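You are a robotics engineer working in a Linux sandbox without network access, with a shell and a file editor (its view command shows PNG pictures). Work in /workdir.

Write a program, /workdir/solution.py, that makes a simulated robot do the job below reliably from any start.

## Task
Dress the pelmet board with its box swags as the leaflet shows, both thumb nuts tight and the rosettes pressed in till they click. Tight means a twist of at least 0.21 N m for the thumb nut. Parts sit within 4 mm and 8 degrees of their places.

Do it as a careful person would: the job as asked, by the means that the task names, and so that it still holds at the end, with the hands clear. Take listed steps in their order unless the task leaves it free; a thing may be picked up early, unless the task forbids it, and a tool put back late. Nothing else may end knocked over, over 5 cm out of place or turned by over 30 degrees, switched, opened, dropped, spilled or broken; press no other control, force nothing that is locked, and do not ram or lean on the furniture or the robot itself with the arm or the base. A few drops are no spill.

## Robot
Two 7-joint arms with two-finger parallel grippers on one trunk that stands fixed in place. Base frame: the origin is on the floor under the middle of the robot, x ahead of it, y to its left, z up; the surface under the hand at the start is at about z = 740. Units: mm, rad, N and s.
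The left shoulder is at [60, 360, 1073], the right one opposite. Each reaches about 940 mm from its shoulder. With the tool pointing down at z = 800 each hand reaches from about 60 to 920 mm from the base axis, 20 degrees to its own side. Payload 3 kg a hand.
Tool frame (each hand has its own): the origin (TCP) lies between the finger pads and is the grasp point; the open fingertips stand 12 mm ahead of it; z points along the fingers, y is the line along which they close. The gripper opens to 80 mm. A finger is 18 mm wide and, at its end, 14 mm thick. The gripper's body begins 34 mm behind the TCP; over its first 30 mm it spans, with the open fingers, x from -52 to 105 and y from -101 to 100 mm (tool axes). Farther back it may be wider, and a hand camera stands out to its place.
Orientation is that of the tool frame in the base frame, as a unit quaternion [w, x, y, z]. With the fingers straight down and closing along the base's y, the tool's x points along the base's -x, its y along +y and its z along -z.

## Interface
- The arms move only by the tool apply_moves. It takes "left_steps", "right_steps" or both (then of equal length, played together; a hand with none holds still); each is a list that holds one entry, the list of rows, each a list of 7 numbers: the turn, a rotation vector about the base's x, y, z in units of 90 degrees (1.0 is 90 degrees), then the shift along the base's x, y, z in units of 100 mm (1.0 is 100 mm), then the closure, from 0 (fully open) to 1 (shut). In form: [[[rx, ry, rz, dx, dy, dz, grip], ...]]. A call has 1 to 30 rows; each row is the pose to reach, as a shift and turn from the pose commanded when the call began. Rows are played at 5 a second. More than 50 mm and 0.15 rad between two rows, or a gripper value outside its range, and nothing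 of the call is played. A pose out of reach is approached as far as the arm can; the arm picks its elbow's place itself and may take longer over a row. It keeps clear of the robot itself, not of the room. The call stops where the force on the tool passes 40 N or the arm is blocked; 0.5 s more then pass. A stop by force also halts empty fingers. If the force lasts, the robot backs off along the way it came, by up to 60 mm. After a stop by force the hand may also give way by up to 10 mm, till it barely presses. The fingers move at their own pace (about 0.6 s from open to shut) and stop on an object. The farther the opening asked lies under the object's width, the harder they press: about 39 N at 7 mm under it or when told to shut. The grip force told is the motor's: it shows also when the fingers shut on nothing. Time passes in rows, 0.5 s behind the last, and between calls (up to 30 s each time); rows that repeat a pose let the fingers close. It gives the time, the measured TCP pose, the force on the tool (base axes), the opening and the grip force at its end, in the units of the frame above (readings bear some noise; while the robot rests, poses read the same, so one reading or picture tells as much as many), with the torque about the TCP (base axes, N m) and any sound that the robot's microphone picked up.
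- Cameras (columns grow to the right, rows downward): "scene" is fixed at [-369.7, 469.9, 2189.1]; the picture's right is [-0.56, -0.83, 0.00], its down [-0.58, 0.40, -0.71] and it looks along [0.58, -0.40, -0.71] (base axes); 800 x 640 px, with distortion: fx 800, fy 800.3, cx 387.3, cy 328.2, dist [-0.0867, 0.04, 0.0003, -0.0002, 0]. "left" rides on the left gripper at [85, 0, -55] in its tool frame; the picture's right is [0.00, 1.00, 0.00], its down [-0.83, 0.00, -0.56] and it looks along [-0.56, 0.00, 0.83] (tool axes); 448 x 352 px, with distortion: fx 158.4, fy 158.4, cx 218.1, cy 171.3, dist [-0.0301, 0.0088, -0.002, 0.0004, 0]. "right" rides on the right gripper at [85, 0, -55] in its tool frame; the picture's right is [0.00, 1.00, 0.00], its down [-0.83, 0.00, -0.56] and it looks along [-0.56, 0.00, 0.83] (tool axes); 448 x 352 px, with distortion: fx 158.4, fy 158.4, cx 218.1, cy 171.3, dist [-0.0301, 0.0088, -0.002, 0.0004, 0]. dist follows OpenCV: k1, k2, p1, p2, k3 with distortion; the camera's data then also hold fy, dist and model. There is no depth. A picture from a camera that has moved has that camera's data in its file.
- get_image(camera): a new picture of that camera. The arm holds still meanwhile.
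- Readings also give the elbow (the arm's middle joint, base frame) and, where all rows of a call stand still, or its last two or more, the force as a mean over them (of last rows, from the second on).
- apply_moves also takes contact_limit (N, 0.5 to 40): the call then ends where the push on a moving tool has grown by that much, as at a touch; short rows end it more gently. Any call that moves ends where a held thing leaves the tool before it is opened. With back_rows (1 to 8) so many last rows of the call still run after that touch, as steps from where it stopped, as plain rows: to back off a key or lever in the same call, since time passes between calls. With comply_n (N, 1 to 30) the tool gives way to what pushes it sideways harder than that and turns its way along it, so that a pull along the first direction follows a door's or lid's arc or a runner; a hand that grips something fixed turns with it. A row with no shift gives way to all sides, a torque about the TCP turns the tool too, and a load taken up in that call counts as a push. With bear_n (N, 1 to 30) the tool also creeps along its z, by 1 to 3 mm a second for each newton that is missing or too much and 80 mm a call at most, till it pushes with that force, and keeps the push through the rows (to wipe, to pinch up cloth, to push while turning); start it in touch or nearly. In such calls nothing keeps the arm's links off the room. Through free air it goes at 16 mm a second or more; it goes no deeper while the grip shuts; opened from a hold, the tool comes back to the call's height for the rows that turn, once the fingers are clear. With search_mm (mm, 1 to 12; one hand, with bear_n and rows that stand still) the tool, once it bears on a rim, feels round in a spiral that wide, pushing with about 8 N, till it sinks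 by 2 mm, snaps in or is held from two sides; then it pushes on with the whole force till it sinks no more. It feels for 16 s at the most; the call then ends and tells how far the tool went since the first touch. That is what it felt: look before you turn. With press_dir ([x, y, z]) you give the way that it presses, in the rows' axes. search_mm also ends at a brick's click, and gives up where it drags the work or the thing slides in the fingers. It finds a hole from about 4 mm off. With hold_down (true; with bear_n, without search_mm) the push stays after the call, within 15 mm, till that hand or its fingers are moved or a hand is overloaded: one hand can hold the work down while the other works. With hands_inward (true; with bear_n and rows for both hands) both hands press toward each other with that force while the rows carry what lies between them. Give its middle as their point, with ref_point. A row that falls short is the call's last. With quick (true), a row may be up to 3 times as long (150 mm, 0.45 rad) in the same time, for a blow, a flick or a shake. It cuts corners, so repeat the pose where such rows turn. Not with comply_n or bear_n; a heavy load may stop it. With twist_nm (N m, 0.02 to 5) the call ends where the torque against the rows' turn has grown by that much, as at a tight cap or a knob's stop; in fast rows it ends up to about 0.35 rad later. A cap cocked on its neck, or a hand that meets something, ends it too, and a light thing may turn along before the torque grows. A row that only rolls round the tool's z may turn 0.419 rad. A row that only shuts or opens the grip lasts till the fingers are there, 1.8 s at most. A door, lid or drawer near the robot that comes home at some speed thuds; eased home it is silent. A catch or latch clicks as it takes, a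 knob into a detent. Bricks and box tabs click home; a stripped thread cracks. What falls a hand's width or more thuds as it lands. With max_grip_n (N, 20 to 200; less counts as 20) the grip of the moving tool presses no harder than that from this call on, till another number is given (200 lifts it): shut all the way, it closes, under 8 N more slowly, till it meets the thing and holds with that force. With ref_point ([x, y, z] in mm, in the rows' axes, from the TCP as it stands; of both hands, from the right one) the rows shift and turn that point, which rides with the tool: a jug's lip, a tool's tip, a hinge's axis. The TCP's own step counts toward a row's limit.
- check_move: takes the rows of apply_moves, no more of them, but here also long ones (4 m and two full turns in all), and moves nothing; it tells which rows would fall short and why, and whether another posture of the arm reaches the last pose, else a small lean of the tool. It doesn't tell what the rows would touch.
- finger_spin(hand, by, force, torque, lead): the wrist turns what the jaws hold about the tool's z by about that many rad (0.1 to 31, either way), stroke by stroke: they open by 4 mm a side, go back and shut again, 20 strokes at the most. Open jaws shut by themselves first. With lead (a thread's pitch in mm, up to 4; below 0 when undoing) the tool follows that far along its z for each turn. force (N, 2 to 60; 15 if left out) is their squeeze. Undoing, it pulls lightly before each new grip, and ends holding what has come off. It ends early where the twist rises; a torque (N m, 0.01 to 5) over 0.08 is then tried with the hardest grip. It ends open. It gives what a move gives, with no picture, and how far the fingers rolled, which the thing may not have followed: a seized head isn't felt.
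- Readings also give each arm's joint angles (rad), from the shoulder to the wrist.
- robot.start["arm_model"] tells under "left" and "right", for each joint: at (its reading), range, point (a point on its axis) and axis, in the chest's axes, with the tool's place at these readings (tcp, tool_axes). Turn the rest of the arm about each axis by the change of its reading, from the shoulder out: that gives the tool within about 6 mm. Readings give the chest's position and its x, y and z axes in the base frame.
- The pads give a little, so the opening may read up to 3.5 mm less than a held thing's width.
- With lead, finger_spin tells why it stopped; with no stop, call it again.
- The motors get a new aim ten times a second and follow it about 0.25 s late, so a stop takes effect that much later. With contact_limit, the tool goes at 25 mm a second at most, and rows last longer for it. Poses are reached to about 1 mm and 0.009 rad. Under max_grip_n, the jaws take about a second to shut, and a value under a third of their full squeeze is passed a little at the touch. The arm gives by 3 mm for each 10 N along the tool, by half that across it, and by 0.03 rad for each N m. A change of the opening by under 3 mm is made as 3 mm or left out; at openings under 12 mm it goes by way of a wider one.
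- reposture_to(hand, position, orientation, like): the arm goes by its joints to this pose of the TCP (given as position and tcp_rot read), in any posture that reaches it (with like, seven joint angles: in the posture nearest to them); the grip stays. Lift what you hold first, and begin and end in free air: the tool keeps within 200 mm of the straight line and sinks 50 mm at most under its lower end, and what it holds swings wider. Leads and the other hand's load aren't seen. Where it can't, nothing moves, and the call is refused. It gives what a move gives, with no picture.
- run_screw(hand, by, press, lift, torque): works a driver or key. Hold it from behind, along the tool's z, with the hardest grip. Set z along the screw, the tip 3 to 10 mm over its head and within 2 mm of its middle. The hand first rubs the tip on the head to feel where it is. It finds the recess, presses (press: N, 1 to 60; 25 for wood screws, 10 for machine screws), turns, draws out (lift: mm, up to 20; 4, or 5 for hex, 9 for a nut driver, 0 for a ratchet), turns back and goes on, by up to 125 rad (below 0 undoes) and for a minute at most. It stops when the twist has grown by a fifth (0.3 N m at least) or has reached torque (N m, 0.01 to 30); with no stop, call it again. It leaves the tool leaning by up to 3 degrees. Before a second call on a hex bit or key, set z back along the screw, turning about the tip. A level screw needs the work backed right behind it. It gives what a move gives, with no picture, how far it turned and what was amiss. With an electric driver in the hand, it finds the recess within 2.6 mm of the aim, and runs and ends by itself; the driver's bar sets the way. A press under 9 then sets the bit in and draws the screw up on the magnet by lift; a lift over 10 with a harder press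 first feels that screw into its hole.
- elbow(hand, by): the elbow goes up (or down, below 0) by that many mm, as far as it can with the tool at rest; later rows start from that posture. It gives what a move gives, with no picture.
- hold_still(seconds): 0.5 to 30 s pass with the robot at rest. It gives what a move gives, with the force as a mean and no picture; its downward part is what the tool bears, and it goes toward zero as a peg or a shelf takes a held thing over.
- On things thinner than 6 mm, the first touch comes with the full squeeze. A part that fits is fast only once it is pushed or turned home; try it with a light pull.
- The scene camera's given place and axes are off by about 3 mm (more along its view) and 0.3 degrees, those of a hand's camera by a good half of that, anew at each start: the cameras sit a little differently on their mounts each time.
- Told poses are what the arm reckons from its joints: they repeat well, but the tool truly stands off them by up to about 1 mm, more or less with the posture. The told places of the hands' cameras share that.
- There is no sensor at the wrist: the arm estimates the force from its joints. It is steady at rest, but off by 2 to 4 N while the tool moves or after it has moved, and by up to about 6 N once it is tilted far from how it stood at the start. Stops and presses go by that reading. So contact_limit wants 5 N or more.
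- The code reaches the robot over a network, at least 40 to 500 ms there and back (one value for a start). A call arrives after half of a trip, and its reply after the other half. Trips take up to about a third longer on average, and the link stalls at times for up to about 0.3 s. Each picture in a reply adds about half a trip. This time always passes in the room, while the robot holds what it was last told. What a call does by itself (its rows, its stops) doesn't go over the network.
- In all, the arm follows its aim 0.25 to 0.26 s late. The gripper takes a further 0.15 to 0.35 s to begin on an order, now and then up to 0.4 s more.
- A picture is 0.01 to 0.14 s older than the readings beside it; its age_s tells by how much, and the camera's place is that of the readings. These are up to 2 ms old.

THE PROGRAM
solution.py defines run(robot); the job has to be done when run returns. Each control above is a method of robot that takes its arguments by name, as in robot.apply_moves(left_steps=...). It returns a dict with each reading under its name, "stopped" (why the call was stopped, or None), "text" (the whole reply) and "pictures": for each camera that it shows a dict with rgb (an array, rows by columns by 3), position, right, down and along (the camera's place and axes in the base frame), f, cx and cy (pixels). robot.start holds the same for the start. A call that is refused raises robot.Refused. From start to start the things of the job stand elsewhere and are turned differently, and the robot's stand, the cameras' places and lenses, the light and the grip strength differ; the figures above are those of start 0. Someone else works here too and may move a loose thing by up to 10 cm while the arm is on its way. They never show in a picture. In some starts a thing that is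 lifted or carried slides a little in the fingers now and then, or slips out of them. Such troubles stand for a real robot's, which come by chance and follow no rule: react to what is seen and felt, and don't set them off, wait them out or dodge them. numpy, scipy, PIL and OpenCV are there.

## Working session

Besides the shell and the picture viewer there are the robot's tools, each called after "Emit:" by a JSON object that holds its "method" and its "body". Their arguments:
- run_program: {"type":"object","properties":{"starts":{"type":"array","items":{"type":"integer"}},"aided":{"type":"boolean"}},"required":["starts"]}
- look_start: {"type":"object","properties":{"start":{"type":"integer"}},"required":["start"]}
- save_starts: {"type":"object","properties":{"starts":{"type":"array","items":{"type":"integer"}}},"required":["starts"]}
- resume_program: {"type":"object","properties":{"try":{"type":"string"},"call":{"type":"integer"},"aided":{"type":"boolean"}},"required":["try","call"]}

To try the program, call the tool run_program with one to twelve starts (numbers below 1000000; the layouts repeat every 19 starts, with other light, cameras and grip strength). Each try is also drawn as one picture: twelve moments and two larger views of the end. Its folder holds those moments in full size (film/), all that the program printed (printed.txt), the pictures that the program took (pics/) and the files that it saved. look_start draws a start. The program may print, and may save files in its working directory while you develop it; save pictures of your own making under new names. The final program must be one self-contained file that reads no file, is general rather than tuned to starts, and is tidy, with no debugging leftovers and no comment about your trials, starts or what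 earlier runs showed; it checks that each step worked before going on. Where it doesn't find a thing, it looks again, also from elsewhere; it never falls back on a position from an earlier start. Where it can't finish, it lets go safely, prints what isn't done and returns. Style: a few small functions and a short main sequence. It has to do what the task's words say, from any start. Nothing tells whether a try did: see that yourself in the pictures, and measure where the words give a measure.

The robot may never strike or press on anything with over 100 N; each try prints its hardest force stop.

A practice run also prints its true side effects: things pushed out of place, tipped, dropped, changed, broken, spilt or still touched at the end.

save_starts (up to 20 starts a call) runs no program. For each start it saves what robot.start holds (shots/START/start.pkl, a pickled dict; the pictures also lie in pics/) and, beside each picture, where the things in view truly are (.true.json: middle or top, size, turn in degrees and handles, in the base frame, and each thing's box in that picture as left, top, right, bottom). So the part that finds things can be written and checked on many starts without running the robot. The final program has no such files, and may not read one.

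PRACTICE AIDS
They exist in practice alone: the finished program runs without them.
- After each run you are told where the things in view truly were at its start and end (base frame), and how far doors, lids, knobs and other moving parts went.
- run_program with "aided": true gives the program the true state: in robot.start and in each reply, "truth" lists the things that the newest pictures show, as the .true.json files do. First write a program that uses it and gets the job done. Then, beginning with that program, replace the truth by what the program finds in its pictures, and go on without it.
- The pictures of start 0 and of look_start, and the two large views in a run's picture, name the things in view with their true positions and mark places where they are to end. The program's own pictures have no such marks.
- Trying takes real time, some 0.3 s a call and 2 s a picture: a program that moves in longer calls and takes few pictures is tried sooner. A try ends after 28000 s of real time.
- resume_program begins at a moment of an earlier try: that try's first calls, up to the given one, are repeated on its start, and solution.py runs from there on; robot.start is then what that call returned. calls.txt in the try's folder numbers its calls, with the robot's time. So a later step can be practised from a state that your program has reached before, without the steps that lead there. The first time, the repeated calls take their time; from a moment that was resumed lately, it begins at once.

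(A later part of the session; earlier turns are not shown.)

Emit:
{"method": "run_program", "body": {"starts": [0,1,2,3,4,5,6,15], "aided": true}}

```text
start 0: the program ran to its end; ended at 1537 s after 670 calls; force stops 2, the hardest at 40 N; side effects: pm strip was dropped, not set down; picture: runs/090_start0/film.png
truly, at the start (base frame, mm): sample swag middle [587.0, 235.0, 815.0], turned -90.0 degrees; sample swag middle [587.0, -535.0, 815.0], turned -90.0 degrees; pleated tail middle [733.0, 160.0, 832.0], turned -90.0 degrees; pleated tail middle [733.0, -460.0, 832.0], turned -90.0 degrees; fabric bell middle [732.0, 260.0, 858.0], turned -90.0 degrees; cover strip middle [647.0, -173.0, 756.0], turned -90.0 degrees; thumb nut middle [576.0, -149.0, 747.0], turned -62.0 degrees; gold rosette middle [760.0, -554.0, 814.0], turned -90.0 degrees; thumb nut middle [548.0, -91.0, 747.0], turned -84.0 degrees; gold rosette middle [760.0, -626.0, 814.0], turned -90.0 degrees
truly, at the end (base frame, mm): sample swag middle [726.0, -36.0, 870.0], turned -90.0 degrees; sample swag middle [726.0, -264.0, 870.0], turned -90.0 degrees; pleated tail middle [723.0, 52.0, 851.0], turned -91.0 degrees; pleated tail middle [723.0, -353.0, 851.0], turned -90.0 degrees; fabric bell middle [722.0, -150.0, 877.0], turned -90.0 degrees; cover strip middle [751.0, -150.0, 943.0], turned -90.0 degrees; thumb nut middle [537.0, -303.0, 747.0], turned -68.0 degrees; gold rosette middle [760.0, -554.0, 814.0], turned -90.0 degrees; thumb nut middle [533.0, -25.0, 747.0], turned -66.0 degrees; gold rosette middle [760.0, -626.0, 814.0], turned -90.0 degrees; pelmet leaflet middle [1069.0, -150.0, 973.0], turned -90.0 degrees
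the cover strip: PLACED after 4 drops

start 1: the program ran to its end; ended at 473 s after 233 calls; force stops 0; side effects: pm strip on the floor; picture: runs/090_start1/film.png
truly, at the start (base frame, mm): sample swag middle [587.0, 235.0, 815.0], turned -90.0 degrees; sample swag middle [587.0, -535.0, 815.0], turned -90.0 degrees; pleated tail middle [733.0, 160.0, 832.0], turned -90.0 degrees; pleated tail middle [733.0, -460.0, 832.0], turned -90.0 degrees; fabric bell middle [732.0, 260.0, 858.0], turned -90.0 degrees; cover strip middle [665.0, -131.0, 756.0], turned -95.0 degrees; thumb nut middle [560.0, -51.0, 747.0], turned -120.0 degrees; gold rosette middle [760.0, -554.0, 814.0], turned -90.0 degrees; thumb nut middle [583.0, -154.0, 747.0], turned -87.0 degrees; gold rosette middle [760.0, -626.0, 814.0], turned -90.0 degrees
truly, at the end (base frame, mm): sample swag middle [727.0, -36.0, 870.0], turned -90.0 degrees; sample swag middle [727.0, -265.0, 870.0], turned -90.0 degrees; pleated tail middle [724.0, 52.0, 851.0], turned -90.0 degrees; pleated tail middle [724.0, -353.0, 851.0], turned -90.0 degrees; fabric bell middle [723.0, -151.0, 877.0], turned -90.0 degrees; cover strip middle [357.0, 147.0, 6.0], turned -97.0 degrees; thumb nut middle [544.0, -7.0, 747.0], turned -112.0 degrees; thumb nut middle [545.0, -259.0, 747.0], turned -100.0 degrees
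the cover strip: LOST after 1 drops

start 2: the program ran to its end; ended at 465 s after 227 calls; force stops 0; side effects: pm strip on the floor; picture: runs/090_start2/film.png
truly, at the start (base frame, mm): sample swag middle [587.0, 235.0, 815.0], turned -90.0 degrees; sample swag middle [587.0, -535.0, 815.0], turned -90.0 degrees; pleated tail middle [733.0, 160.0, 832.0], turned -90.0 degrees; pleated tail middle [733.0, -460.0, 832.0], turned -90.0 degrees; fabric bell middle [732.0, 260.0, 858.0], turned -90.0 degrees; cover strip middle [650.0, -170.0, 756.0], turned -90.0 degrees; thumb nut middle [586.0, -142.0, 747.0], turned -96.0 degrees; gold rosette middle [761.0, -554.0, 814.0], turned -90.0 degrees; thumb nut middle [573.0, -209.0, 747.0], turned -102.0 degrees; gold rosette middle [761.0, -626.0, 814.0], turned -90.0 degrees
truly, at the end (base frame, mm): sample swag middle [727.0, -35.0, 870.0], turned -90.0 degrees; sample swag middle [727.0, -264.0, 870.0], turned -90.0 degrees; pleated tail middle [725.0, 53.0, 851.0], turned -90.0 degrees; pleated tail middle [725.0, -352.0, 851.0], turned -90.0 degrees; fabric bell middle [723.0, -150.0, 877.0], turned -90.0 degrees; cover strip middle [376.0, -348.0, 6.0], turned -40.0 degrees; thumb nut middle [541.0, -45.0, 747.0], turned -96.0 degrees; gold rosette middle [761.0, -554.0, 814.0], turned -90.0 degrees; thumb nut middle [544.0, -297.0, 747.0], turned -99.0 degrees; gold rosette middle [761.0, -626.0, 814.0], turned -90.0 degrees; pelmet leaflet middle [1069.0, -150.0, 973.0], turned -90.0 degrees
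the cover strip: LOST after 1 drops

start 3: the program ran to its end; ended at 1040 s after 523 calls; force stops 0; side effects: pm nut0 on the floor; picture: runs/090_start3/film.png
truly, at the start (base frame, mm): sample swag middle [587.0, 235.0, 815.0], turned -90.0 degrees; sample swag middle [587.0, -535.0, 815.0], turned -90.0 degrees; pleated tail middle [733.0, 160.0, 832.0], turned -90.0 degrees; pleated tail middle [733.0, -460.0, 832.0], turned -90.0 degrees; fabric bell middle [732.0, 260.0, 858.0], turned -90.0 degrees; cover strip middle [657.0, -127.0, 756.0], turned -90.0 degrees; thumb nut middle [576.0, -159.0, 747.0], turned -100.0 degrees; gold rosette middle [760.0, -554.0, 814.0], turned -90.0 degrees; thumb nut middle [569.0, -102.0, 747.0], turned -119.0 degrees; gold rosette middle [760.0, -626.0, 814.0], turned -90.0 degrees
truly, at the end (base frame, mm): sample swag middle [727.0, -36.0, 870.0], turned -90.0 degrees; sample swag middle [727.0, -265.0, 870.0], turned -90.0 degrees; pleated tail middle [723.0, 52.0, 851.0], turned -91.0 degrees; pleated tail middle [724.0, -353.0, 851.0], turned -90.0 degrees; fabric bell middle [722.0, -150.0, 877.0], turned -90.0 degrees; cover strip middle [751.0, -151.0, 943.0], turned -90.0 degrees; gold rosette middle [760.0, -554.0, 814.0], turned -90.0 degrees; thumb nut middle [524.0, -26.0, 747.0], turned -57.0 degrees; gold rosette middle [760.0, -626.0, 814.0], turned -90.0 degrees; pelmet leaflet middle [1069.0, -150.0, 973.0], turned -90.0 degrees
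the cover strip: PLACED after 4 drops

start 4: the program ran to its end; ended at 913 s after 429 calls; force stops 0; side effects: pm strip was dropped, not set down; picture: runs/090_start4/film.png
truly, at the start (base frame, mm): sample swag middle [587.0, 235.0, 815.0], turned -90.0 degrees; sample swag middle [587.0, -535.0, 815.0], turned -90.0 degrees; pleated tail middle [733.0, 160.0, 832.0], turned -90.0 degrees; pleated tail middle [733.0, -460.0, 832.0], turned -90.0 degrees; fabric bell middle [732.0, 260.0, 858.0], turned -90.0 degrees; cover strip middle [667.0, -142.0, 756.0], turned -99.0 degrees; thumb nut middle [555.0, -64.0, 747.0], turned -104.0 degrees; gold rosette middle [760.0, -554.0, 814.0], turned -90.0 degrees; thumb nut middle [551.0, -140.0, 747.0], turned -95.0 degrees; gold rosette middle [760.0, -626.0, 814.0], turned -90.0 degrees
truly, at the end (base frame, mm): sample swag middle [727.0, -36.0, 870.0], turned -90.0 degrees; sample swag middle [727.0, -265.0, 870.0], turned -90.0 degrees; pleated tail middle [724.0, 51.0, 851.0], turned -90.0 degrees; pleated tail middle [724.0, -353.0, 851.0], turned -90.0 degrees; fabric bell middle [723.0, -150.0, 877.0], turned -90.0 degrees; cover strip middle [553.0, -149.0, 756.0], turned -95.0 degrees; thumb nut middle [540.0, -17.0, 747.0], turned -106.0 degrees; thumb nut middle [517.0, -267.0, 748.0], turned -81.0 degrees
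the cover strip: LOST after 2 drops

start 5: the program ran to its end; ended at 562 s after 261 calls; force stops 0; side effects: none; picture: runs/090_start5/film.png
truly, at the start (base frame, mm): sample swag middle [587.0, 235.0, 815.0], turned -90.0 degrees; sample swag middle [587.0, -535.0, 815.0], turned -90.0 degrees; pleated tail middle [733.0, 160.0, 832.0], turned -90.0 degrees; pleated tail middle [733.0, -460.0, 832.0], turned -90.0 degrees; fabric bell middle [732.0, 260.0, 858.0], turned -90.0 degrees; cover strip middle [641.0, -157.0, 756.0], turned -87.0 degrees; thumb nut middle [552.0, -100.0, 747.0], turned -100.0 degrees; gold rosette middle [760.0, -554.0, 814.0], turned -90.0 degrees; thumb nut middle [552.0, -173.0, 747.0], turned -115.0 degrees; gold rosette middle [760.0, -626.0, 814.0], turned -90.0 degrees
truly, at the end (base frame, mm): sample swag middle [727.0, -36.0, 870.0], turned -90.0 degrees; sample swag middle [727.0, -265.0, 870.0], turned -90.0 degrees; pleated tail middle [724.0, 52.0, 851.0], turned -90.0 degrees; fabric bell middle [723.0, -151.0, 877.0], turned -90.0 degrees; cover strip middle [557.0, -151.0, 755.0], turned -85.0 degrees; thumb nut middle [517.0, -28.0, 747.0], turned -129.0 degrees; gold rosette middle [760.0, -554.0, 814.0], turned -90.0 degrees; thumb nut middle [540.0, -281.0, 748.0], turned -112.0 degrees; gold rosette middle [760.0, -626.0, 814.0], turned -90.0 degrees
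the cover strip: LOST after 2 drops

start 6: the program ran to its end; ended at 587 s after 303 calls; force stops 0; side effects: pm strip on the floor; picture: runs/090_start6/film.png
truly, at the start (base frame, mm): sample swag middle [587.0, 235.0, 815.0], turned -90.0 degrees; sample swag middle [587.0, -535.0, 815.0], turned -90.0 degrees; pleated tail middle [733.0, 160.0, 832.0], turned -90.0 degrees; pleated tail middle [733.0, -460.0, 832.0], turned -90.0 degrees; fabric bell middle [732.0, 260.0, 858.0], turned -90.0 degrees; cover strip middle [679.0, -151.0, 756.0], turned -88.0 degrees; thumb nut middle [558.0, -123.0, 747.0], turned -122.0 degrees; gold rosette middle [760.0, -554.0, 814.0], turned -90.0 degrees; thumb nut middle [561.0, -233.0, 747.0], turned -81.0 degrees; gold rosette middle [760.0, -626.0, 814.0], turned -90.0 degrees
truly, at the end (base frame, mm): sample swag middle [727.0, -36.0, 870.0], turned -90.0 degrees; sample swag middle [727.0, -265.0, 870.0], turned -90.0 degrees; pleated tail middle [725.0, 52.0, 851.0], turned -90.0 degrees; pleated tail middle [724.0, -353.0, 851.0], turned -90.0 degrees; fabric bell middle [722.0, -150.0, 877.0], turned -90.0 degrees; cover strip middle [131.0, -298.0, 36.0], turned -112.0 degrees; thumb nut middle [539.0, -24.0, 747.0], turned -117.0 degrees; gold rosette middle [760.0, -554.0, 814.0], turned -90.0 degrees; thumb nut middle [541.0, -273.0, 747.0], turned -71.0 degrees; gold rosette middle [760.0, -626.0, 814.0], turned -90.0 degrees; pelmet leaflet middle [1069.0, -150.0, 973.0], turned -90.0 degrees
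the cover strip: LOST after 2 drops

start 15: the program ran to its end; ended at 517 s after 271 calls; force stops 0; side effects: none; picture: runs/090_start15/film.png
truly, at the start (base frame, mm): sample swag middle [581.0, -249.0, 815.0], turned -135.0 degrees; sample swag middle [37.0, -793.0, 815.0], turned -135.0 degrees; pleated tail middle [632.0, -405.0, 832.0], turned -135.0 degrees; pleated tail middle [193.0, -844.0, 832.0], turned -135.0 degrees; fabric bell middle [701.0, -334.0, 858.0], turned -135.0 degrees; cover strip middle [365.0, -569.0, 756.0], turned -137.0 degrees; thumb nut middle [324.0, -480.0, 747.0], turned -151.0 degrees; gold rosette middle [146.0, -930.0, 814.0], turned -135.0 degrees; thumb nut middle [244.0, -556.0, 747.0], turned -119.0 degrees; gold rosette middle [95.0, -980.0, 814.0], turned -135.0 degrees
truly, at the end (base frame, mm): sample swag middle [488.0, -540.0, 870.0], turned -135.0 degrees; sample swag middle [327.0, -701.0, 870.0], turned -135.0 degrees; pleated tail middle [549.0, -476.0, 851.0], turned -135.0 degrees; fabric bell middle [405.0, -617.0, 877.0], turned -135.0 degrees; cover strip middle [283.0, -490.0, 761.0], turned -136.0 degrees; thumb nut middle [368.0, -396.0, 747.0], turned -160.0 degrees
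the cover strip: LOST after 1 drops
```

```bash
cd /workdir; ls; ls runs | tail -20; wc -l src/*.py; cat dev/build.sh
```

```text
dev
pics
runs
shots
solution.py
src
src_ctx10_start
src_ctx11_start
src_ctx12_start
src_ctx13_start
src_ctx14_start
src_ctx15_start
src_ctx16_start
src_ctx17_start
src_ctx18_start
src_ctx7_start
start0
view
086_start295
086_start300
087_start286
088_start0
088_start1
088_start15
088_start2
088_start3
088_start4
088_start5
088_start6
089_start0
090_start0
090_start1
090_start15
090_start2
090_start3
090_start4
090_start5
090_start6
   79 src/p1.py
  100 src/p1b.py
  113 src/p2.py
   27 src/p2b.py
  127 src/p2c.py
   96 src/p2d.py
  197 src/p3.py
  277 src/p4.py
  184 src/p5.py
  428 src/p6.py
 1628 total
#!/bin/sh
cd /workdir; cat src/p1.py src/p1b.py src/p2.py src/p2b.py src/p2c.py src/p2d.py src/p3.py src/p4.py src/p5.py src/p6.py > solution.py
for f in "$@"; do cat dev/$f.py >> solution.py; done
python3 -c "import ast;ast.parse(open('/workdir/solution.py').read())" && wc -l solution.py
```

```bash
cd /workdir; cat src/p5.py
```

```text
# ---------------------------------------------------------------- fallen parts

SWING_Z = SAFE_Z + 150    # parts are turned over at this height
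OPEN_X = -140             # midway between the drapes and the table's edge
EDGE_X = -180             # nothing is drawn nearer to that edge
WAYS_OUT = box((0, -25, -50, -80, -120), (0, -45, 45, -100, 100, -160, 160), (3, 22))


def sight(view, kind, parts, racks=()):
    """A view with its clues to a part, given the other parts and the racks that are known."""
    return view, clues(view, kind, bodies(parts), racks)


def close_stands(bench, spot, obstacles):
    """Places for a look at a spot from the front and from either side, as low as the hand can safely go."""
    heights = np.arange(130, -130, -20)
    for aside in (0, -120, 120):
        way_down = bench.board @ [pose(min(spot[0], -120), spot[1] + aside, z) for z in heights]
        free = (clearance(hand(80), way_down @ DOWN, obstacles) > 14) & (heights > spot[2] + 50)
        yield way_down[max(np.cumprod(free).sum() - 2, 0)]


def find_fallen(bench, kind, side):
    """Looks along the whole bench for a part that may lie any way. Returns its pose, the sights and all other parts."""
    views, parts = [], [*bench.placed, (LEAFLET, bench.board)]
    taken = [kind.name] + [other.name for other, _ in parts]
    for y in (400, 110, -110, -400):
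        views.append(bench.look_out(-130 if abs(y) < 250 else -100, y))
        stored = (STRIP, NUT) if abs(y) < 250 else (SWAG, BELL, TAILS[np.sign(y)], ROSETTE)
        parts += [(other, T) for other in stored if other.name not in taken or side * y < -250 or other is ROSETTE
                  for T in bench.spot(other, views[-1], y)]
    sights = [sight(view, kind, parts, bench.racks) for view in views]
    spots = carry(bench.board, box(range(-240, 120, 10), range(-620, 620, 10), np.arange(TABLE_Z, 50, 10)))
    part, _ = match(sights, kind, guesses(sights, kind, spots), bench.obstacles(parts))
    for stand in close_stands(bench, bench.local(part @ pose(*middle(kind))), bench.obstacles([*parts, (kind, part)])):
        with suppress(Trouble):
            sights.append(sight(bench.look_from(stand), kind, parts, bench.racks))
    part, quality = match(sights, kind, np.r_[turns(kind, part), guesses(sights, kind, spots)], bench.obstacles(parts))
    if quality < 0.22:
        raise Trouble(f'the {kind.name} is not to be found on the bench')
    return part, sights, parts


def way_in(part, route, grip):
    """Where the tool goes, from high up to just before the grip."""
    return [route[2] @ grip.tool] + [T @ grip.tool @ pose(z=-WAY_IN) for T in (route[1], part)]


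def way_out(bench, kind, part, grip, obstacles, margin, wish=(0, 0, 10)):
    """A route that draws a part out of its corner, much as wished, and then lifts it clear of everything; or None."""
    tool, to_edge = part @ grip.tool, min(EDGE_X - bench.local(part @ pose(*middle(kind)))[0], 0)
    if not grip.arm.reaches(tool @ pose(z=-WAY_IN), tool):
        return None
    outs = sorted(WAYS_OUT[WAYS_OUT[:, 0] >= to_edge], key=lambda out: norm(out - wish)) @ bench.board[:3, :3].T
    outs, backs = np.repeat(outs, 2, 0), np.outer([-20, -8] * len(outs), tool[:3, 2])
    ways = np.tile(part, (len(outs), 18, 1, 1))
    ways[..., :3, 3] += backs[:, None] + outs[:, None] * np.minimum(np.arange(18) / 7, 1)[:, None]
    ways[:, 8:, 2, 3] += np.arange(20, 250, 25)
    room = clearance(kind.body, ways.reshape(-1, 4, 4), obstacles).reshape(len(ways), -1)
    for way in ways[(room.min(1) > -5) & (room[:, 8:].min(1) > 10)]:
        if clearance(hand(grip.width), way @ grip.tool, obstacles).min() > margin:
            route = [way[0], way[7], raised(way[7], SWING_Z - (way[7] @ grip.tool)[2, 3])]
            if grip.arm.reaches(*way_in(part, route, grip), tool):
                return route


def meeting(*grips):
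    """A pose of the part at which both arms reach their grips, coming down from either side; or None."""
    right, left = [grip.tool for grip in sorted(grips, key=lambda grip: grip.arm.side)]
    half = np.arccos(np.clip(left[:3, 2] @ right[:3, 2], -1, 1)) / 2
    ways = [(0, -side * np.sin(half), -np.cos(half)) for side in SIDES] + [(0, 0, 0.01)]
    for pitch in (-20, -45, 5) if half > 0.4 else ():
        turn = Rotation.align_vectors(ways, [left[:3, 2], right[:3, 2], right[:3, 0] + 0.9 * left[:3, 0]])[0]
        between = pose(610, 0, SWING_Z, pitch=pitch) @ framed((0, 0, 0), turn.as_matrix().T)
        place = between @ pose(*-(left + right)[:3, 3] / 2)
        if all(grip.arm.reaches(place @ grip.tool @ pose(z=-130), place @ grip.tool) for grip in grips):
            return place


def plan(bench, kind, part, goals, obstacles):
    """Grips that lead to one of the goal grips, by turns of either arm, and the way out for the first of them."""
    def room(beside):
        return clearance(hand(widths), tools, [carry(beside.tool, solid) for solid in hand(beside.width)])

    def best(arm, merits, count):
        return [Grip(arm, tools[i], widths[i]) for i in np.argsort(-merits)[:count] if merits[i] > 0]

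    def chains(margin):
        for goal in goals:
            if clearance(hand(goal.width), (part @ goal.tool)[None], obstacles) > margin:
                yield [goal]
        picks = (free > margin) * (upright > 0.3) * (free.clip(None, 10) + 10 * upright + 6 * firm)
        for goal in goals:
            beside = (picks + room(goal)) * (picks * (room(goal) - 6) > 0)
            yield from ([pick, goal] for pick in best(bench.other(goal.arm), beside, 12))
        for goal in goals:
            for pick in best(goal.arm, picks, 12):
                between = (np.minimum(room(goal), room(pick)) - 6) * firm * (widths + 20)
                yield from ([pick, grip, goal] for grip in best(bench.other(goal.arm), between, 6))

    tools, widths, firm = square_grips(kind)
    free, upright = clearance(hand(widths), part @ tools, obstacles), -(part @ tools)[:, 2, 2]
    for margin in (4, 1):
        for chain in chains(margin):
            pick = chain[0]
            if pick.arm.reaches(part @ pick.tool) and all(meeting(*pair) is not None for pair in pairwise(chain)):
                if route := way_out(bench, kind, part, pick, obstacles, margin):
                    return chain, route
    x, y, _ = bench.local(part @ pose(*middle(kind)))
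    into_the_open = OPEN_X - x, (y.clip(-150, 150) if abs(y) < 420 else np.sign(y) * 540) - y, 10
    nearer_first = sorted(bench.arms, key=lambda arm: norm(part[:3, 3] - arm.shoulder))
    for (tool, width), arm in product(loose_grips(kind, part, obstacles), nearer_first):
        if route := way_out(bench, kind, part, Grip(arm, tool, width, True), obstacles, 1, into_the_open):
            return [Grip(arm, tool, width, True)], route
    raise Trouble(f'the {kind.name} lies out of reach')


def refit(view, kind, part, pivot):
    """The pose of a part that may have swung in the fingers, or the given one if the view does not show that."""
    swung = np.array([pivot @ pose(pitch=angle) @ inv(pivot) @ part for angle in RANDOM.normal(0, (0, 15) * 30)])
    fits = [fit(view, kind.shape, seed, SHAKY) for seed in [part, *jolt(swung, kind.shape[0].points.mean(0), 9)]]
    best = max(fits, key=lambda found: found.shares.sum() - norm(gap(part, found.pose)[1]) / 50)
    best = fit(view, kind.shape, best.pose, SHAKY)
    return best.pose if is_a(kind, view, best) else part


def hand_over(load, grip):
    """Passes a part to the other hand."""
    place, giver = meeting(load.grip, grip), load.arm
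    load.swing(place)
    grip.arm.open()
    grip.arm.swing(place @ grip.tool @ pose(z=-130))
    try:
        grip.arm.move(place @ grip.tool @ pose(z=-WAY_IN), stride=15, contact_limit=15)
        if grip.tool[2, 2] < -0.8:
            place = refit(grip.arm.look(), load.squeezed(), place, giver.tool)
        grip.arm.creep(place @ grip.tool @ pose(z=-WAY_IN))
        taken = Load(load.kind, place, grip)
        taken.origin = None
        load.release()
    finally:
        idle = grip.arm if giver.load else giver
        idle.open()
        idle.move(idle.tool @ pose(z=-130), stride=15)
        idle.park()
    return taken


def retrieve(bench, kind, goals, place):
    """Takes up a fallen part, passes it from hand to hand till a goal grip has it, and brings it to a place."""
    part, sights, parts = find_fallen(bench, kind, np.sign(round(bench.local(place)[1])))
    over = at_height(place @ pose(-90), SWING_Z)
    easy = [goal for goal in goals if goal.arm.reaches(over @ goal.tool, place @ goal.tool)]
    (pick, *further), route = plan(bench, kind, part, easy or [bench.choose(goals, place)], bench.obstacles(parts))
    arm = pick.arm
    bench.other(arm).park()
    arm.open()
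    arm.rise()
    way = way_in(part, route, pick)
    arm.swing(way[0])
    try:
        for goal in way[1:]:
            arm.move(goal, stride=15, contact_limit=15)
        sights = sights[-2:] + [sight(arm.look(), kind, parts, bench.racks)]
        load = Load(kind, recheck(kind, part, sights), pick)
    except Trouble:
        for goal in reversed(way):
            arm.move(goal, stride=15)
        raise
    load.carry(*route[:2], contact_limit=20)
    if pick.loose and kind is not ROSETTE:
        load.let_go()
        raise Trouble(f'the {kind.name} had to be drawn out of a corner')
    load.carry(route[2], contact_limit=20)
    if pick.loose:
        load.lay_aside(bench.board)
        raise Trouble(f'the {kind.name} had to be lifted out of a corner')
    for grip in further:
        load = hand_over(load, grip)
    load.swing(over)
    load.carry(place)
    return load
```

```bash
cd /workdir; cat src/p6.py
```

```text
# ---------------------------------------------------------------- the steps

FRONT_X = -125        # the strip is gripped with its holes this far before the pegs
NUT_ROW_X = -195      # nuts that lie in its way wait this far before the pegs
WIPE_X = -64          # the leaning hand gets its fingers no nearer to them under the drapes
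ASIDES = (0, 0), (-1.2, 0), (0, -1.1), (0, 1.1), (1.2, 0)
THREAD_LEAD, THREAD_RUN = 1.25, 7.3
NUT_GRIP, NUT_WIDTH = pose(z=2.3) @ DOWN, 29
ROSETTE_WIDTH = 12.2  # of its arm
TORQUES = 0.4, 0.4, 0.4, 0.4, 0.3, 0.3    # N m, call by call; a weak grip slips below the higher one


def plate_grips(bench, kind):
    """Across the plate's depth, beside the stud that stands behind a swag; or leaning, for a long reach."""
    plate = kind.shape[0].points
    centre, (depth, length, _) = plate[:, 0].mean(), np.ptp(plate, axis=0)
    aside = 24 if kind is SWAG else 0
    grips = [Grip(arm, pose(centre, aside * arm.side, 5, yaw=-90 * arm.side) @ DOWN, depth) for arm in bench.arms]
    if kind is BELL:
        grips += bench.for_both(pose(centre + 4, 0, 6, yaw=180, pitch=-25) @ DOWN, length)
    return grips


def unrack(bench, kind, lookouts, seat):
    """Takes a swag, tail or bell off its rack and along the front of the board, no higher than it has to go."""
    part, = bench.find(kind, lookouts)
    grip = bench.choose(plate_grips(bench, kind), part, seat)
    part = home_in(grip.arm, kind, part, raised(grip.tool, 45))
    load, side = Load(kind, part, grip), np.sign(bench.local(part)[1])
    if kind is BELL:
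        route = [part @ pose(-80, 0, 25), seat @ pose(-70, 0, 10)]
    elif kind is SWAG:
        route = [part @ pose(-6, y * side, 25) for y in (0, -190)]
    else:
        route = [part @ pose(-52, 0, 25)]
    load.carry(raised(part, 22), *route)
    return load


def hang(bench, kind, y, lookouts):
    """Hangs a swag, tail or bell on the two pegs around y."""
    def locate(view):
        pegs = fit(view, peg_shape([peg for peg in PEG_YS if abs(peg - y) < 40]), bench.board, FIXED)
        return (pegs.pose if pegs.shares.max() > 0.6 else bench.board) @ pose(0, y, PLATE_SEAT)

    seat = bench.board @ pose(0, y, PLATE_SEAT)
    before = seat @ pose(-42, 0, 26)
    try:
        load = unrack(bench, kind, lookouts, seat)
        load.carry(before)
    except Lost:
        load = retrieve(bench, kind, plate_grips(bench, kind), before)
    seat = load.put_on(locate, engage=11, span=18)
    load.release()
    check_placed(load.arm, kind, seat)
    bench.placed.append((kind, seat))


def see_nut(arm, nut, stand):
    """Which way up a nut lies (None if it leans on something), and its pose."""
    for kind in NUT, UPTURNED_NUT:
        with suppress(Lost):
            return kind, home_in(arm, kind, nut, stand)
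    if arm.look().tint(carry(nut, [0.5 * NUT_DISC.points]), 'gilt').mean() < 0.3:
        raise Lost('the thumb nut is not where it was')
    return None, nut


def grip_nut(bench, nut, place, near):
    """Grips a nut with the hand turned clear of everything; in a corner leaning, beside a batten by the upper rim."""
    def room(nuts, tool, shallow):
        way_down = [clearance(hand(80), raised(nuts @ tool @ pose(z=-WAY_IN), z), obstacles) for z in range(0, 240, 40)]
        return np.min([clearance(hand(NUT_WIDTH), raised(nuts @ tool, 5 * shallow), obstacles), *way_down], axis=0)

    arm, obstacles = bench.choose(bench.for_both(NUT_GRIP), nut, place).arm, bench.obstacles(near)[1:]
    for shallow, lean in product((False, True), (0, 12, 24)):
        tool = pose(z=6 * shallow + lean / 15 - 4.7, pitch=-lean) @ pose(z=7) @ DOWN
        nuts = bench.board @ pose(*bench.local(nut)) @ [pose(yaw=yaw) for yaw in sorted(range(-90, 91, 10), key=abs)]
        free = room(nuts, tool, shallow).clip(0, 8)
        if free.max() > 3:
            kind, nut = see_nut(arm, nuts[free.argmax()], tool @ pose(z=-WAY_IN))
            if room(nut[None], tool, shallow) > 1.5:
                return Load(kind or NUT, nut, Grip(arm, tool, NUT_WIDTH, loose=not kind), touch=shallow or not kind)
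    raise Lost('the thumb nut lies out of reach')


def clear_nuts(bench, strip):
    """Moves the nuts out of the way of the strip, and of the hand that draws and grips it."""
    strip_y = bench.local(strip)[1]
    for _ in range(TRIES):
        nuts = bench.find(NUT, TABLE_LOOKOUTS, 2)
        blocking = [nut for nut in nuts if bench.local(nut)[0] < bench.local(strip)[0]
                    and (bench.local(nut)[0] > NUT_ROW_X + 12 or abs(bench.local(nut)[1] - strip_y) < 100)]
        if not blocking:
            return
        nut, y = blocking[0], bench.local(blocking[0])[1]
        near = [(STRIP, strip)] + [(NUT, other) for other in nuts if other is not nut]
        if abs(y) > 150 and not bench.placed:
            near += [(SWAG, swag) for swag in bench.find(SWAG, rack_lookouts(np.sign(y)))]
        places = bench.board @ [pose(NUT_ROW_X, strip_y + 125 * side, NUT.rest) for side in SIDES]
        gripped = NUT.body + [carry(NUT_GRIP, solid) for solid in hand(NUT_WIDTH)]
        room = clearance(gripped, places, bodies(near)).clip(None, 8)
        place = places[np.argmin([distance(T, nut) for T in places] - 100 * room)]
        load = grip_nut(bench, nut, place, near)
        load.carry(raised(load.origin, 22), raised(place, 22))
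        load.set_down(place)
    raise Trouble('the nuts stay in the way of the strip')


def find_strip(bench):
    """The strip by its outline, whichever way up it lies: on the table or, after a fall, on the board."""
    for x, y in TABLE_LOOKOUTS:
        view = bench.look_out(x, y)
        for level, xs, least in (STRIP.rest, (-260, -25), 0.35), (STRIP_SEAT, (-60, 70), 0.6):
            strip = search(view, STRIP.shape[:1], raised(bench.board, level), xs, (-300, 300), STRIP.yaws)[0]
            if strip.shares[0] > least:
                return strip.pose
    raise Lost('no cover strip is to be seen')


def wipe_forward(bench, arm, strip):
    """Under the drapes there is no room behind the strip. Pressed and wiped, it follows the fingers a little way."""
    x, y, _ = bench.local(strip)
    start = bench.board @ pose(min(x + 8, WIPE_X), y, STRIP.rest + 20, pitch=-35) @ DOWN
    stroke = bench.local(start)[0] - x + 33
    if stroke < 5:
        raise Trouble('the cover strip lies out of reach')
    arm.travel(pose(*-50 * bench.board[:3, 0]) @ raised(start, 40))
    arm.open(0)
    arm.creep(start)
    if arm.sink(10, force=5):
        arm.shift(-stroke * bench.board[:3, 0], rows=20, bear_n=20, press_dir=[0, 0, -1])
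    arm.move(arm.tool @ pose(z=-50), stride=15)


def draw_forward(bench, strip):
    """Hooks the open fingers behind the strip and draws it along its battens."""
    arm, hook, *_ = bench.choose(bench.for_both(pose(13, 0, 9.4, pitch=-35) @ DOWN), strip)
    if bench.placed and clearance(hand(80), (strip @ pose(9, 0, 12) @ hook)[None], bodies(bench.placed)) < 2:
        return wipe_forward(bench, arm, strip)
    arm.open()
    strip = home_in(arm, STRIP, strip, pose(-50, 0, 65) @ DOWN)
    arm.move(strip @ pose(-25, 0, 20) @ hook, stride=20)
    arm.creep(strip @ pose(3, 0, 12) @ hook)
    arm.creep(strip @ pose(9) @ hook)
    end = bench.board @ pose(FRONT_X, bench.local(strip)[1], STRIP.rest)
    try:
        arm.move(end @ pose(5) @ hook, stride=4, contact_limit=20)
    finally:
        arm.move(arm.tool @ inv(hook) @ pose(3, 0, 20) @ hook, stride=10)
        arm.move(end @ pose(5, 0, 50) @ DOWN)


def level_strip(bench, strip):
    """Takes a strip that has tipped off its battens with a deep grip, and lays it back on them."""
    with suppress(Lost):    # it may lie on the nuts
        clear_nuts(bench, strip)
    grip = strip_grip(bench)
    strip = home_in(grip.arm, STRIP, strip, pose(-12, 0, 40) @ grip.tool)
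    load = Load(STRIP, strip, grip._replace(tool=raised(grip.tool, -9)))
    place = bench.board @ pose(FRONT_X, np.clip(bench.local(strip)[1], -30, 30), STRIP.rest)
    load.carry(raised(strip, 18), raised(place, 18))
    load.set_down(place)


def free_strip(bench):
    """Brings the strip so far from the board that the hand can grip it under the hung parts."""
    for _ in range(3 * TRIES):
        strip = find_strip(bench)
        short, _, height = bench.local(strip) - (FRONT_X, 0, 0)
        if height > 0:
            return strip
        if short < -4.5:
            level_strip(bench, strip)
            continue
        clear_nuts(bench, strip)
        if short < 3 and abs(heading(inv(bench.board) @ strip)) < 2.5:
            return strip
        draw_forward(bench, strip)
    raise Trouble('the strip does not come forward')


def strip_grip(bench):
    """Across the strip, off its middle so that the hand passes beside the bell."""
    grips = [Grip(arm, pose(-13, 60 * arm.side, 3.4, yaw=-90 * arm.side) @ DOWN, 52) for arm in bench.arms]
    return bench.choose(grips, bench.board @ pose(STUD_X, 0, STRIP_SEAT))


def survey(bench):
    """Finds the board and measures it again with the hand turned as for the strip. In depth, both looks count."""
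    bench.find_board()
    arm, tool, *_ = strip_grip(bench)
    arm.travel(bench.board @ pose(-10, 0, 70) @ tool)
    pegs = fit(arm.look(), peg_shape(PEG_YS), bench.board, FIXED[:5] + (0.5,))
    if np.sum(pegs.shares > 0.7) < 4:
        raise Trouble('the pegs are not to be seen')
    bench.board = pegs.pose @ pose(-bench.local(pegs.pose)[0] / 2)


def roll_over(bench, load):
    """Passes an upturned strip to the other hand, which takes it by an edge, and takes it back by its top."""
    grip, origin, way_up = load.grip, load.origin, load.route[:]
    over = at_height(way_up[-1], SWING_Z)
    load.carry(over)
    load.held = load.held @ pose(-26, 0, -11.2, pitch=180)
    load.grip = grip._replace(tool=inv(load.held))
    edge = pose(-23, -70 * grip.arm.side, -5.6, pitch=90, yaw=-90 * grip.arm.side)
    load = hand_over(hand_over(load, Grip(bench.other(grip.arm), edge, 40, loose=True)), grip)
    load.swing(over)
    load.carry(way_up[-1])
    load.origin, load.route = origin, way_up
    return load


def take_strip(bench, before):
    """Takes the strip up, turns it over if its holes lie on the wrong side, and brings it before the studs."""
    strip, grip = free_strip(bench), strip_grip(bench)
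    strip = home_in(grip.arm, STRIP, strip, pose(-12, 0, 40) @ grip.tool)
    view = grip.arm.view()
    lying = max(STRIP, UPTURNED_STRIP, key=lambda kind: fit(view, kind.shape, strip, LYING).shares.sum())
    load = Load(STRIP, strip, grip)
    if bench.local(strip)[2] > 0:
        load.carry(at_height(strip, before[2, 3]))
    else:
        load.carry(raised(strip, 22), strip @ pose(-8, 0, 35), before @ pose(-140))
    if lying is UPTURNED_STRIP:
        load = roll_over(bench, load)
    load.carry(before)
    return load


def lay_strip(bench):
    """Threads the strip onto both studs, aiming a little aside after a miss, and lets it down."""
    seat = bench.board @ pose(STUD_X, 0, STRIP_SEAT)
    aims = (seat @ pose(*aside) for aside in ASIDES)
    load = take_strip(bench, seat @ pose(-20, 0, 42))
    load.put_on(lambda view: next(aims), engage=26, span=STUD_Y)
    load.arm.sink(load.height_over(seat, 0) - 1, force=11)
    load.release()
    check_placed(load.arm, STRIP, seat)
    bench.placed.append((STRIP, seat))


def see_strip(bench, view):
    """The pose of the strip on its studs."""
    strip = fit(view, strip_shape(stud=13.5), bench.board @ pose(STUD_X, 0, STRIP_SEAT), FIXED[:5] + (0.3,))
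    if strip.shares[0] < 0.4:
        raise Trouble('the strip is not to be seen on the board')
    return strip.pose


def topple_nut(bench):
    """Pushes a nut that stands on its rim over onto its hub, if there is room for that. Returns its pose."""
    nut, = bench.find(STANDING_NUT, TABLE_LOOKOUTS)
    start, end = stroke = np.array([bench.board @ pose(*bench.local(nut @ pose(x, 0, 17))) @ DOWN for x in (-28, 8)])
    if clearance(hand(0), stroke, bench.obstacles()).min() < 0:
        return nut
    arm = bench.choose(bench.for_both(DOWN), nut).arm
    arm.travel(raised(start, 30))
    arm.open(0)
    arm.creep(start)
    arm.creep(end)
    return bench.find(NUT, TABLE_LOOKOUTS)[0]


def loose_nuts(bench):
    """The nuts on the table, from the front. One that has fallen onto the strip comes first."""
    nuts, wanted = [], 2 - bench.count(NUT)
    with suppress(Lost):
        nuts = sorted(bench.find(NUT, TABLE_LOOKOUTS + rack_lookouts(1, -1), wanted), key=lambda T: bench.local(T)[0])
    for side in SIDES:
        if len(nuts) < wanted:
            view = bench.look_out(-20, side * STUD_Y)
            fits = search(view, NUT.shape, raised(bench.board, STRIP_SEAT + NUT_SEAT), (-30, 60), (-240, 240), [0])
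            nuts[:0] = [nut.pose for nut in fits
                        if is_a(NUT, view, nut) and all(distance(nut.pose, T) > 20 for _, T in bench.placed)]
    return nuts or [topple_nut(bench)]


def turn_over(bench, load):
    """Passes an upturned nut to the other hand, which takes it from the other face and crosswise."""
    load.kind, load.held = NUT, load.held @ pose(z=-15, pitch=180, yaw=90)
    load.grip = load.grip._replace(tool=inv(load.held))
    return hand_over(load, Grip(bench.other(load.arm), NUT_GRIP, NUT_WIDTH))


def take_nut(bench, place):
    """Brings a nut to a place over the board, by way of the bare table. There it mends an awkward grip."""
    for _ in range(TRIES):
        nut, *others = loose_nuts(bench)
        load = grip_nut(bench, nut, place, [(NUT, other) for other in others])
        _, y, z = bench.local(nut)
        bare = load.arm.outward(bench.board @ pose(-150, y.clip(-60, 60), NUT.rest))
        first, aloft = pose(*-22 * load.arm.tool[:3, 2]) @ load.origin, z > 0 or abs(y) > 200
        foot = at_height(first, place[2, 3]) if aloft else raised(bare, 22)
        load.carry(first, foot)
        if load.kind is UPTURNED_NUT:
            load.carry(at_height(foot, SWING_Z))
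            turn_over(bench, load).lay_aside(bench.board)
        elif aloft or np.allclose(load.grip.tool, NUT_GRIP) and not load.grip.loose:
            load.carry(at_height(foot, place[2, 3]), place)
            return load
        else:
            load.set_down(bare)
    raise Trouble('the thumb nut cannot be gripped squarely')


def set_nut(bench, side):
    """Slips a nut over the plain end of a stud."""
    start = pose(0, side * STUD_Y, NUT_SEAT + THREAD_RUN)
    load = take_nut(bench, bench.board @ pose(STUD_X, 0, STRIP_SEAT + 28) @ start)
    seat = load.put_on(lambda view: see_strip(bench, view) @ start, engage=6)
    load.release()
    check_placed(load.arm, NUT, seat)
    bench.placed.append((NUT, raised(seat, -THREAD_RUN)))


def tighten(bench, side):
    """Spins the nut down its stud, stroke by stroke, till the wrist feels it tight."""
    seat = bench.board @ pose(STUD_X, side * STUD_Y, STRIP_SEAT + NUT_SEAT)
    arm = bench.choose(bench.for_both(NUT_GRIP), seat).arm
    arm.open(46)
    arm.travel(raised(seat @ NUT_GRIP, 50))
    view = arm.look()
    nut = max((fit(view, NUT.shape, raised(seat, height), SEATED) for height in (0, THREAD_RUN)),
              key=lambda found: found.shares.mean())
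    if not is_a(NUT, view, nut):
        raise Trouble('the thumb nut is not on its stud')
    axis = bench.board @ pose(*bench.local(nut.pose)) @ NUT_GRIP
    arm.creep(axis)
    for torque in TORQUES:
        stopped = arm.call('finger_spin', hand=arm.name, by=31, lead=THREAD_LEAD, torque=torque, force=15)
        arm.closure = 1 - arm.opening / 80
        if stopped:
            break
        arm.move(at_height(axis, arm.tool[2, 3]))
    check_placed(arm, NUT, seat)
    if 'torque' not in str(stopped):
        raise Trouble('the thumb nut does not get tight')


def set_rosette(bench, side):
    """Takes a rosette by its arm and sets its peg into a square hole of the strip."""
    socket = pose(SOCKET_X, side * SOCKET_Y, ROSETTE_SEAT)
    seat = bench.board @ pose(STUD_X, 0, STRIP_SEAT) @ socket
    before = seat @ pose(-10, -30 * side, 40)
    tools = [pose(1.8, 0, -2.8, pitch=lean) @ pose(z=12) @ DOWN for lean in (0, -6)]
    try:
        stored = bench.find(ROSETTE, rack_lookouts(-1, 1), 2 - bench.count(ROSETTE))
        part = max(stored, key=lambda T: distance(T, bench.board))
        grip = bench.choose([grip for tool in tools for grip in bench.for_both(tool, ROSETTE_WIDTH)], part, seat)
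        load = Load(ROSETTE, home_in(grip.arm, ROSETTE, part, raised(grip.tool, 50)), grip, touch=True)
        slant = [at_height(part @ pose(-way, -way * np.sign(bench.local(part)[1])), before[2, 3]) for way in (110, 170)]
        load.carry(raised(part, 22), raised(part, 80), *slant, before @ pose(-115), before)
    except Lost:
        load = retrieve(bench, ROSETTE, bench.for_both(pose(-29, 0, 1) @ DOWN, ROSETTE_WIDTH), before)
    bench.sounds.clear()
    seat = load.put_on(lambda view: see_strip(bench, view) @ socket, engage=10)
    load.release()
    drooping = [seat @ pose(-14, 0, -3, pitch=-angle) @ pose(14, 0, 3) for angle in (7, 14, 21)]    # till it is pressed
    check_placed(load.arm, ROSETTE, seat, *drooping)
    bench.placed.append((ROSETTE, seat))


def press_rosette(bench, side):
    """Presses on the rosette's arm with the shut fingertips, ever harder, till it clicks."""
    if bench.clicked():
        return
    seat = bench.board @ pose(STUD_X + SOCKET_X, side * SOCKET_Y, STRIP_SEAT + ROSETTE_SEAT)
    arm, tips, *_ = bench.choose(bench.for_both(pose(z=12) @ DOWN), seat)
    arm.travel(raised(seat @ tips, 30))
    arm.open(0)
    arm.creep(raised(seat @ tips, 12))
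    arm.sink(15, force=5)
    for force in (12, 18, 27):
        if not bench.clicked():
            arm.bear(force)
    check_placed(arm, ROSETTE, seat)
    if not bench.clicked():
        raise Trouble('the rosette does not click in')


def attempt(step, bench, *arguments):
    """Does a step. Where that goes wrong, it puts down what is held and begins anew."""
    for tries_left in reversed(range(2 * TRIES)):
        try:
            return step(bench, *arguments)
        except Trouble as trouble:
            print(f'{trouble}; {tries_left} more tries')
            for arm in bench.arms:
                if arm.load:
                    with suppress(Trouble):
                        arm.load.put_back(bench.board)
            if not tries_left:
                raise


STEPS = [('finding the board', survey),
         ('drawing the strip forward', free_strip),
         ('the left swag', hang, SWAG, SWAG_Y, rack_lookouts(1)),
         ('the right swag', hang, SWAG, -SWAG_Y, rack_lookouts(-1)),
         ('the bell', hang, BELL, 0, rack_lookouts(1, -1)),
         ('the left tail', hang, TAILS[1], TAIL_Y, rack_lookouts(1)),
         ('the right tail', hang, TAILS[-1], -TAIL_Y, rack_lookouts(-1)),
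         ('the cover strip', lay_strip),
         ('the right thumb nut', set_nut, -1),
         ('tightening it', tighten, -1),
         ('the left thumb nut', set_nut, 1),
         ('tightening it', tighten, 1),
         ('the left rosette', set_rosette, 1),
         ('pressing it in', press_rosette, 1),
         ('the right rosette', set_rosette, -1),
         ('pressing it in', press_rosette, -1)]


def run(robot):
    bench = Bench(robot)
    for number, (_, step, *arguments) in enumerate(STEPS):
        try:
            attempt(step, bench, *arguments)
        except (Trouble, robot.Refused) as trouble:
            print(f'Gave up: {trouble}. Not done:', ', '.join(name for name, *_ in STEPS[number:]))
            break
    for arm in bench.arms:
        with suppress(Trouble, robot.Refused):
            arm.park()
```

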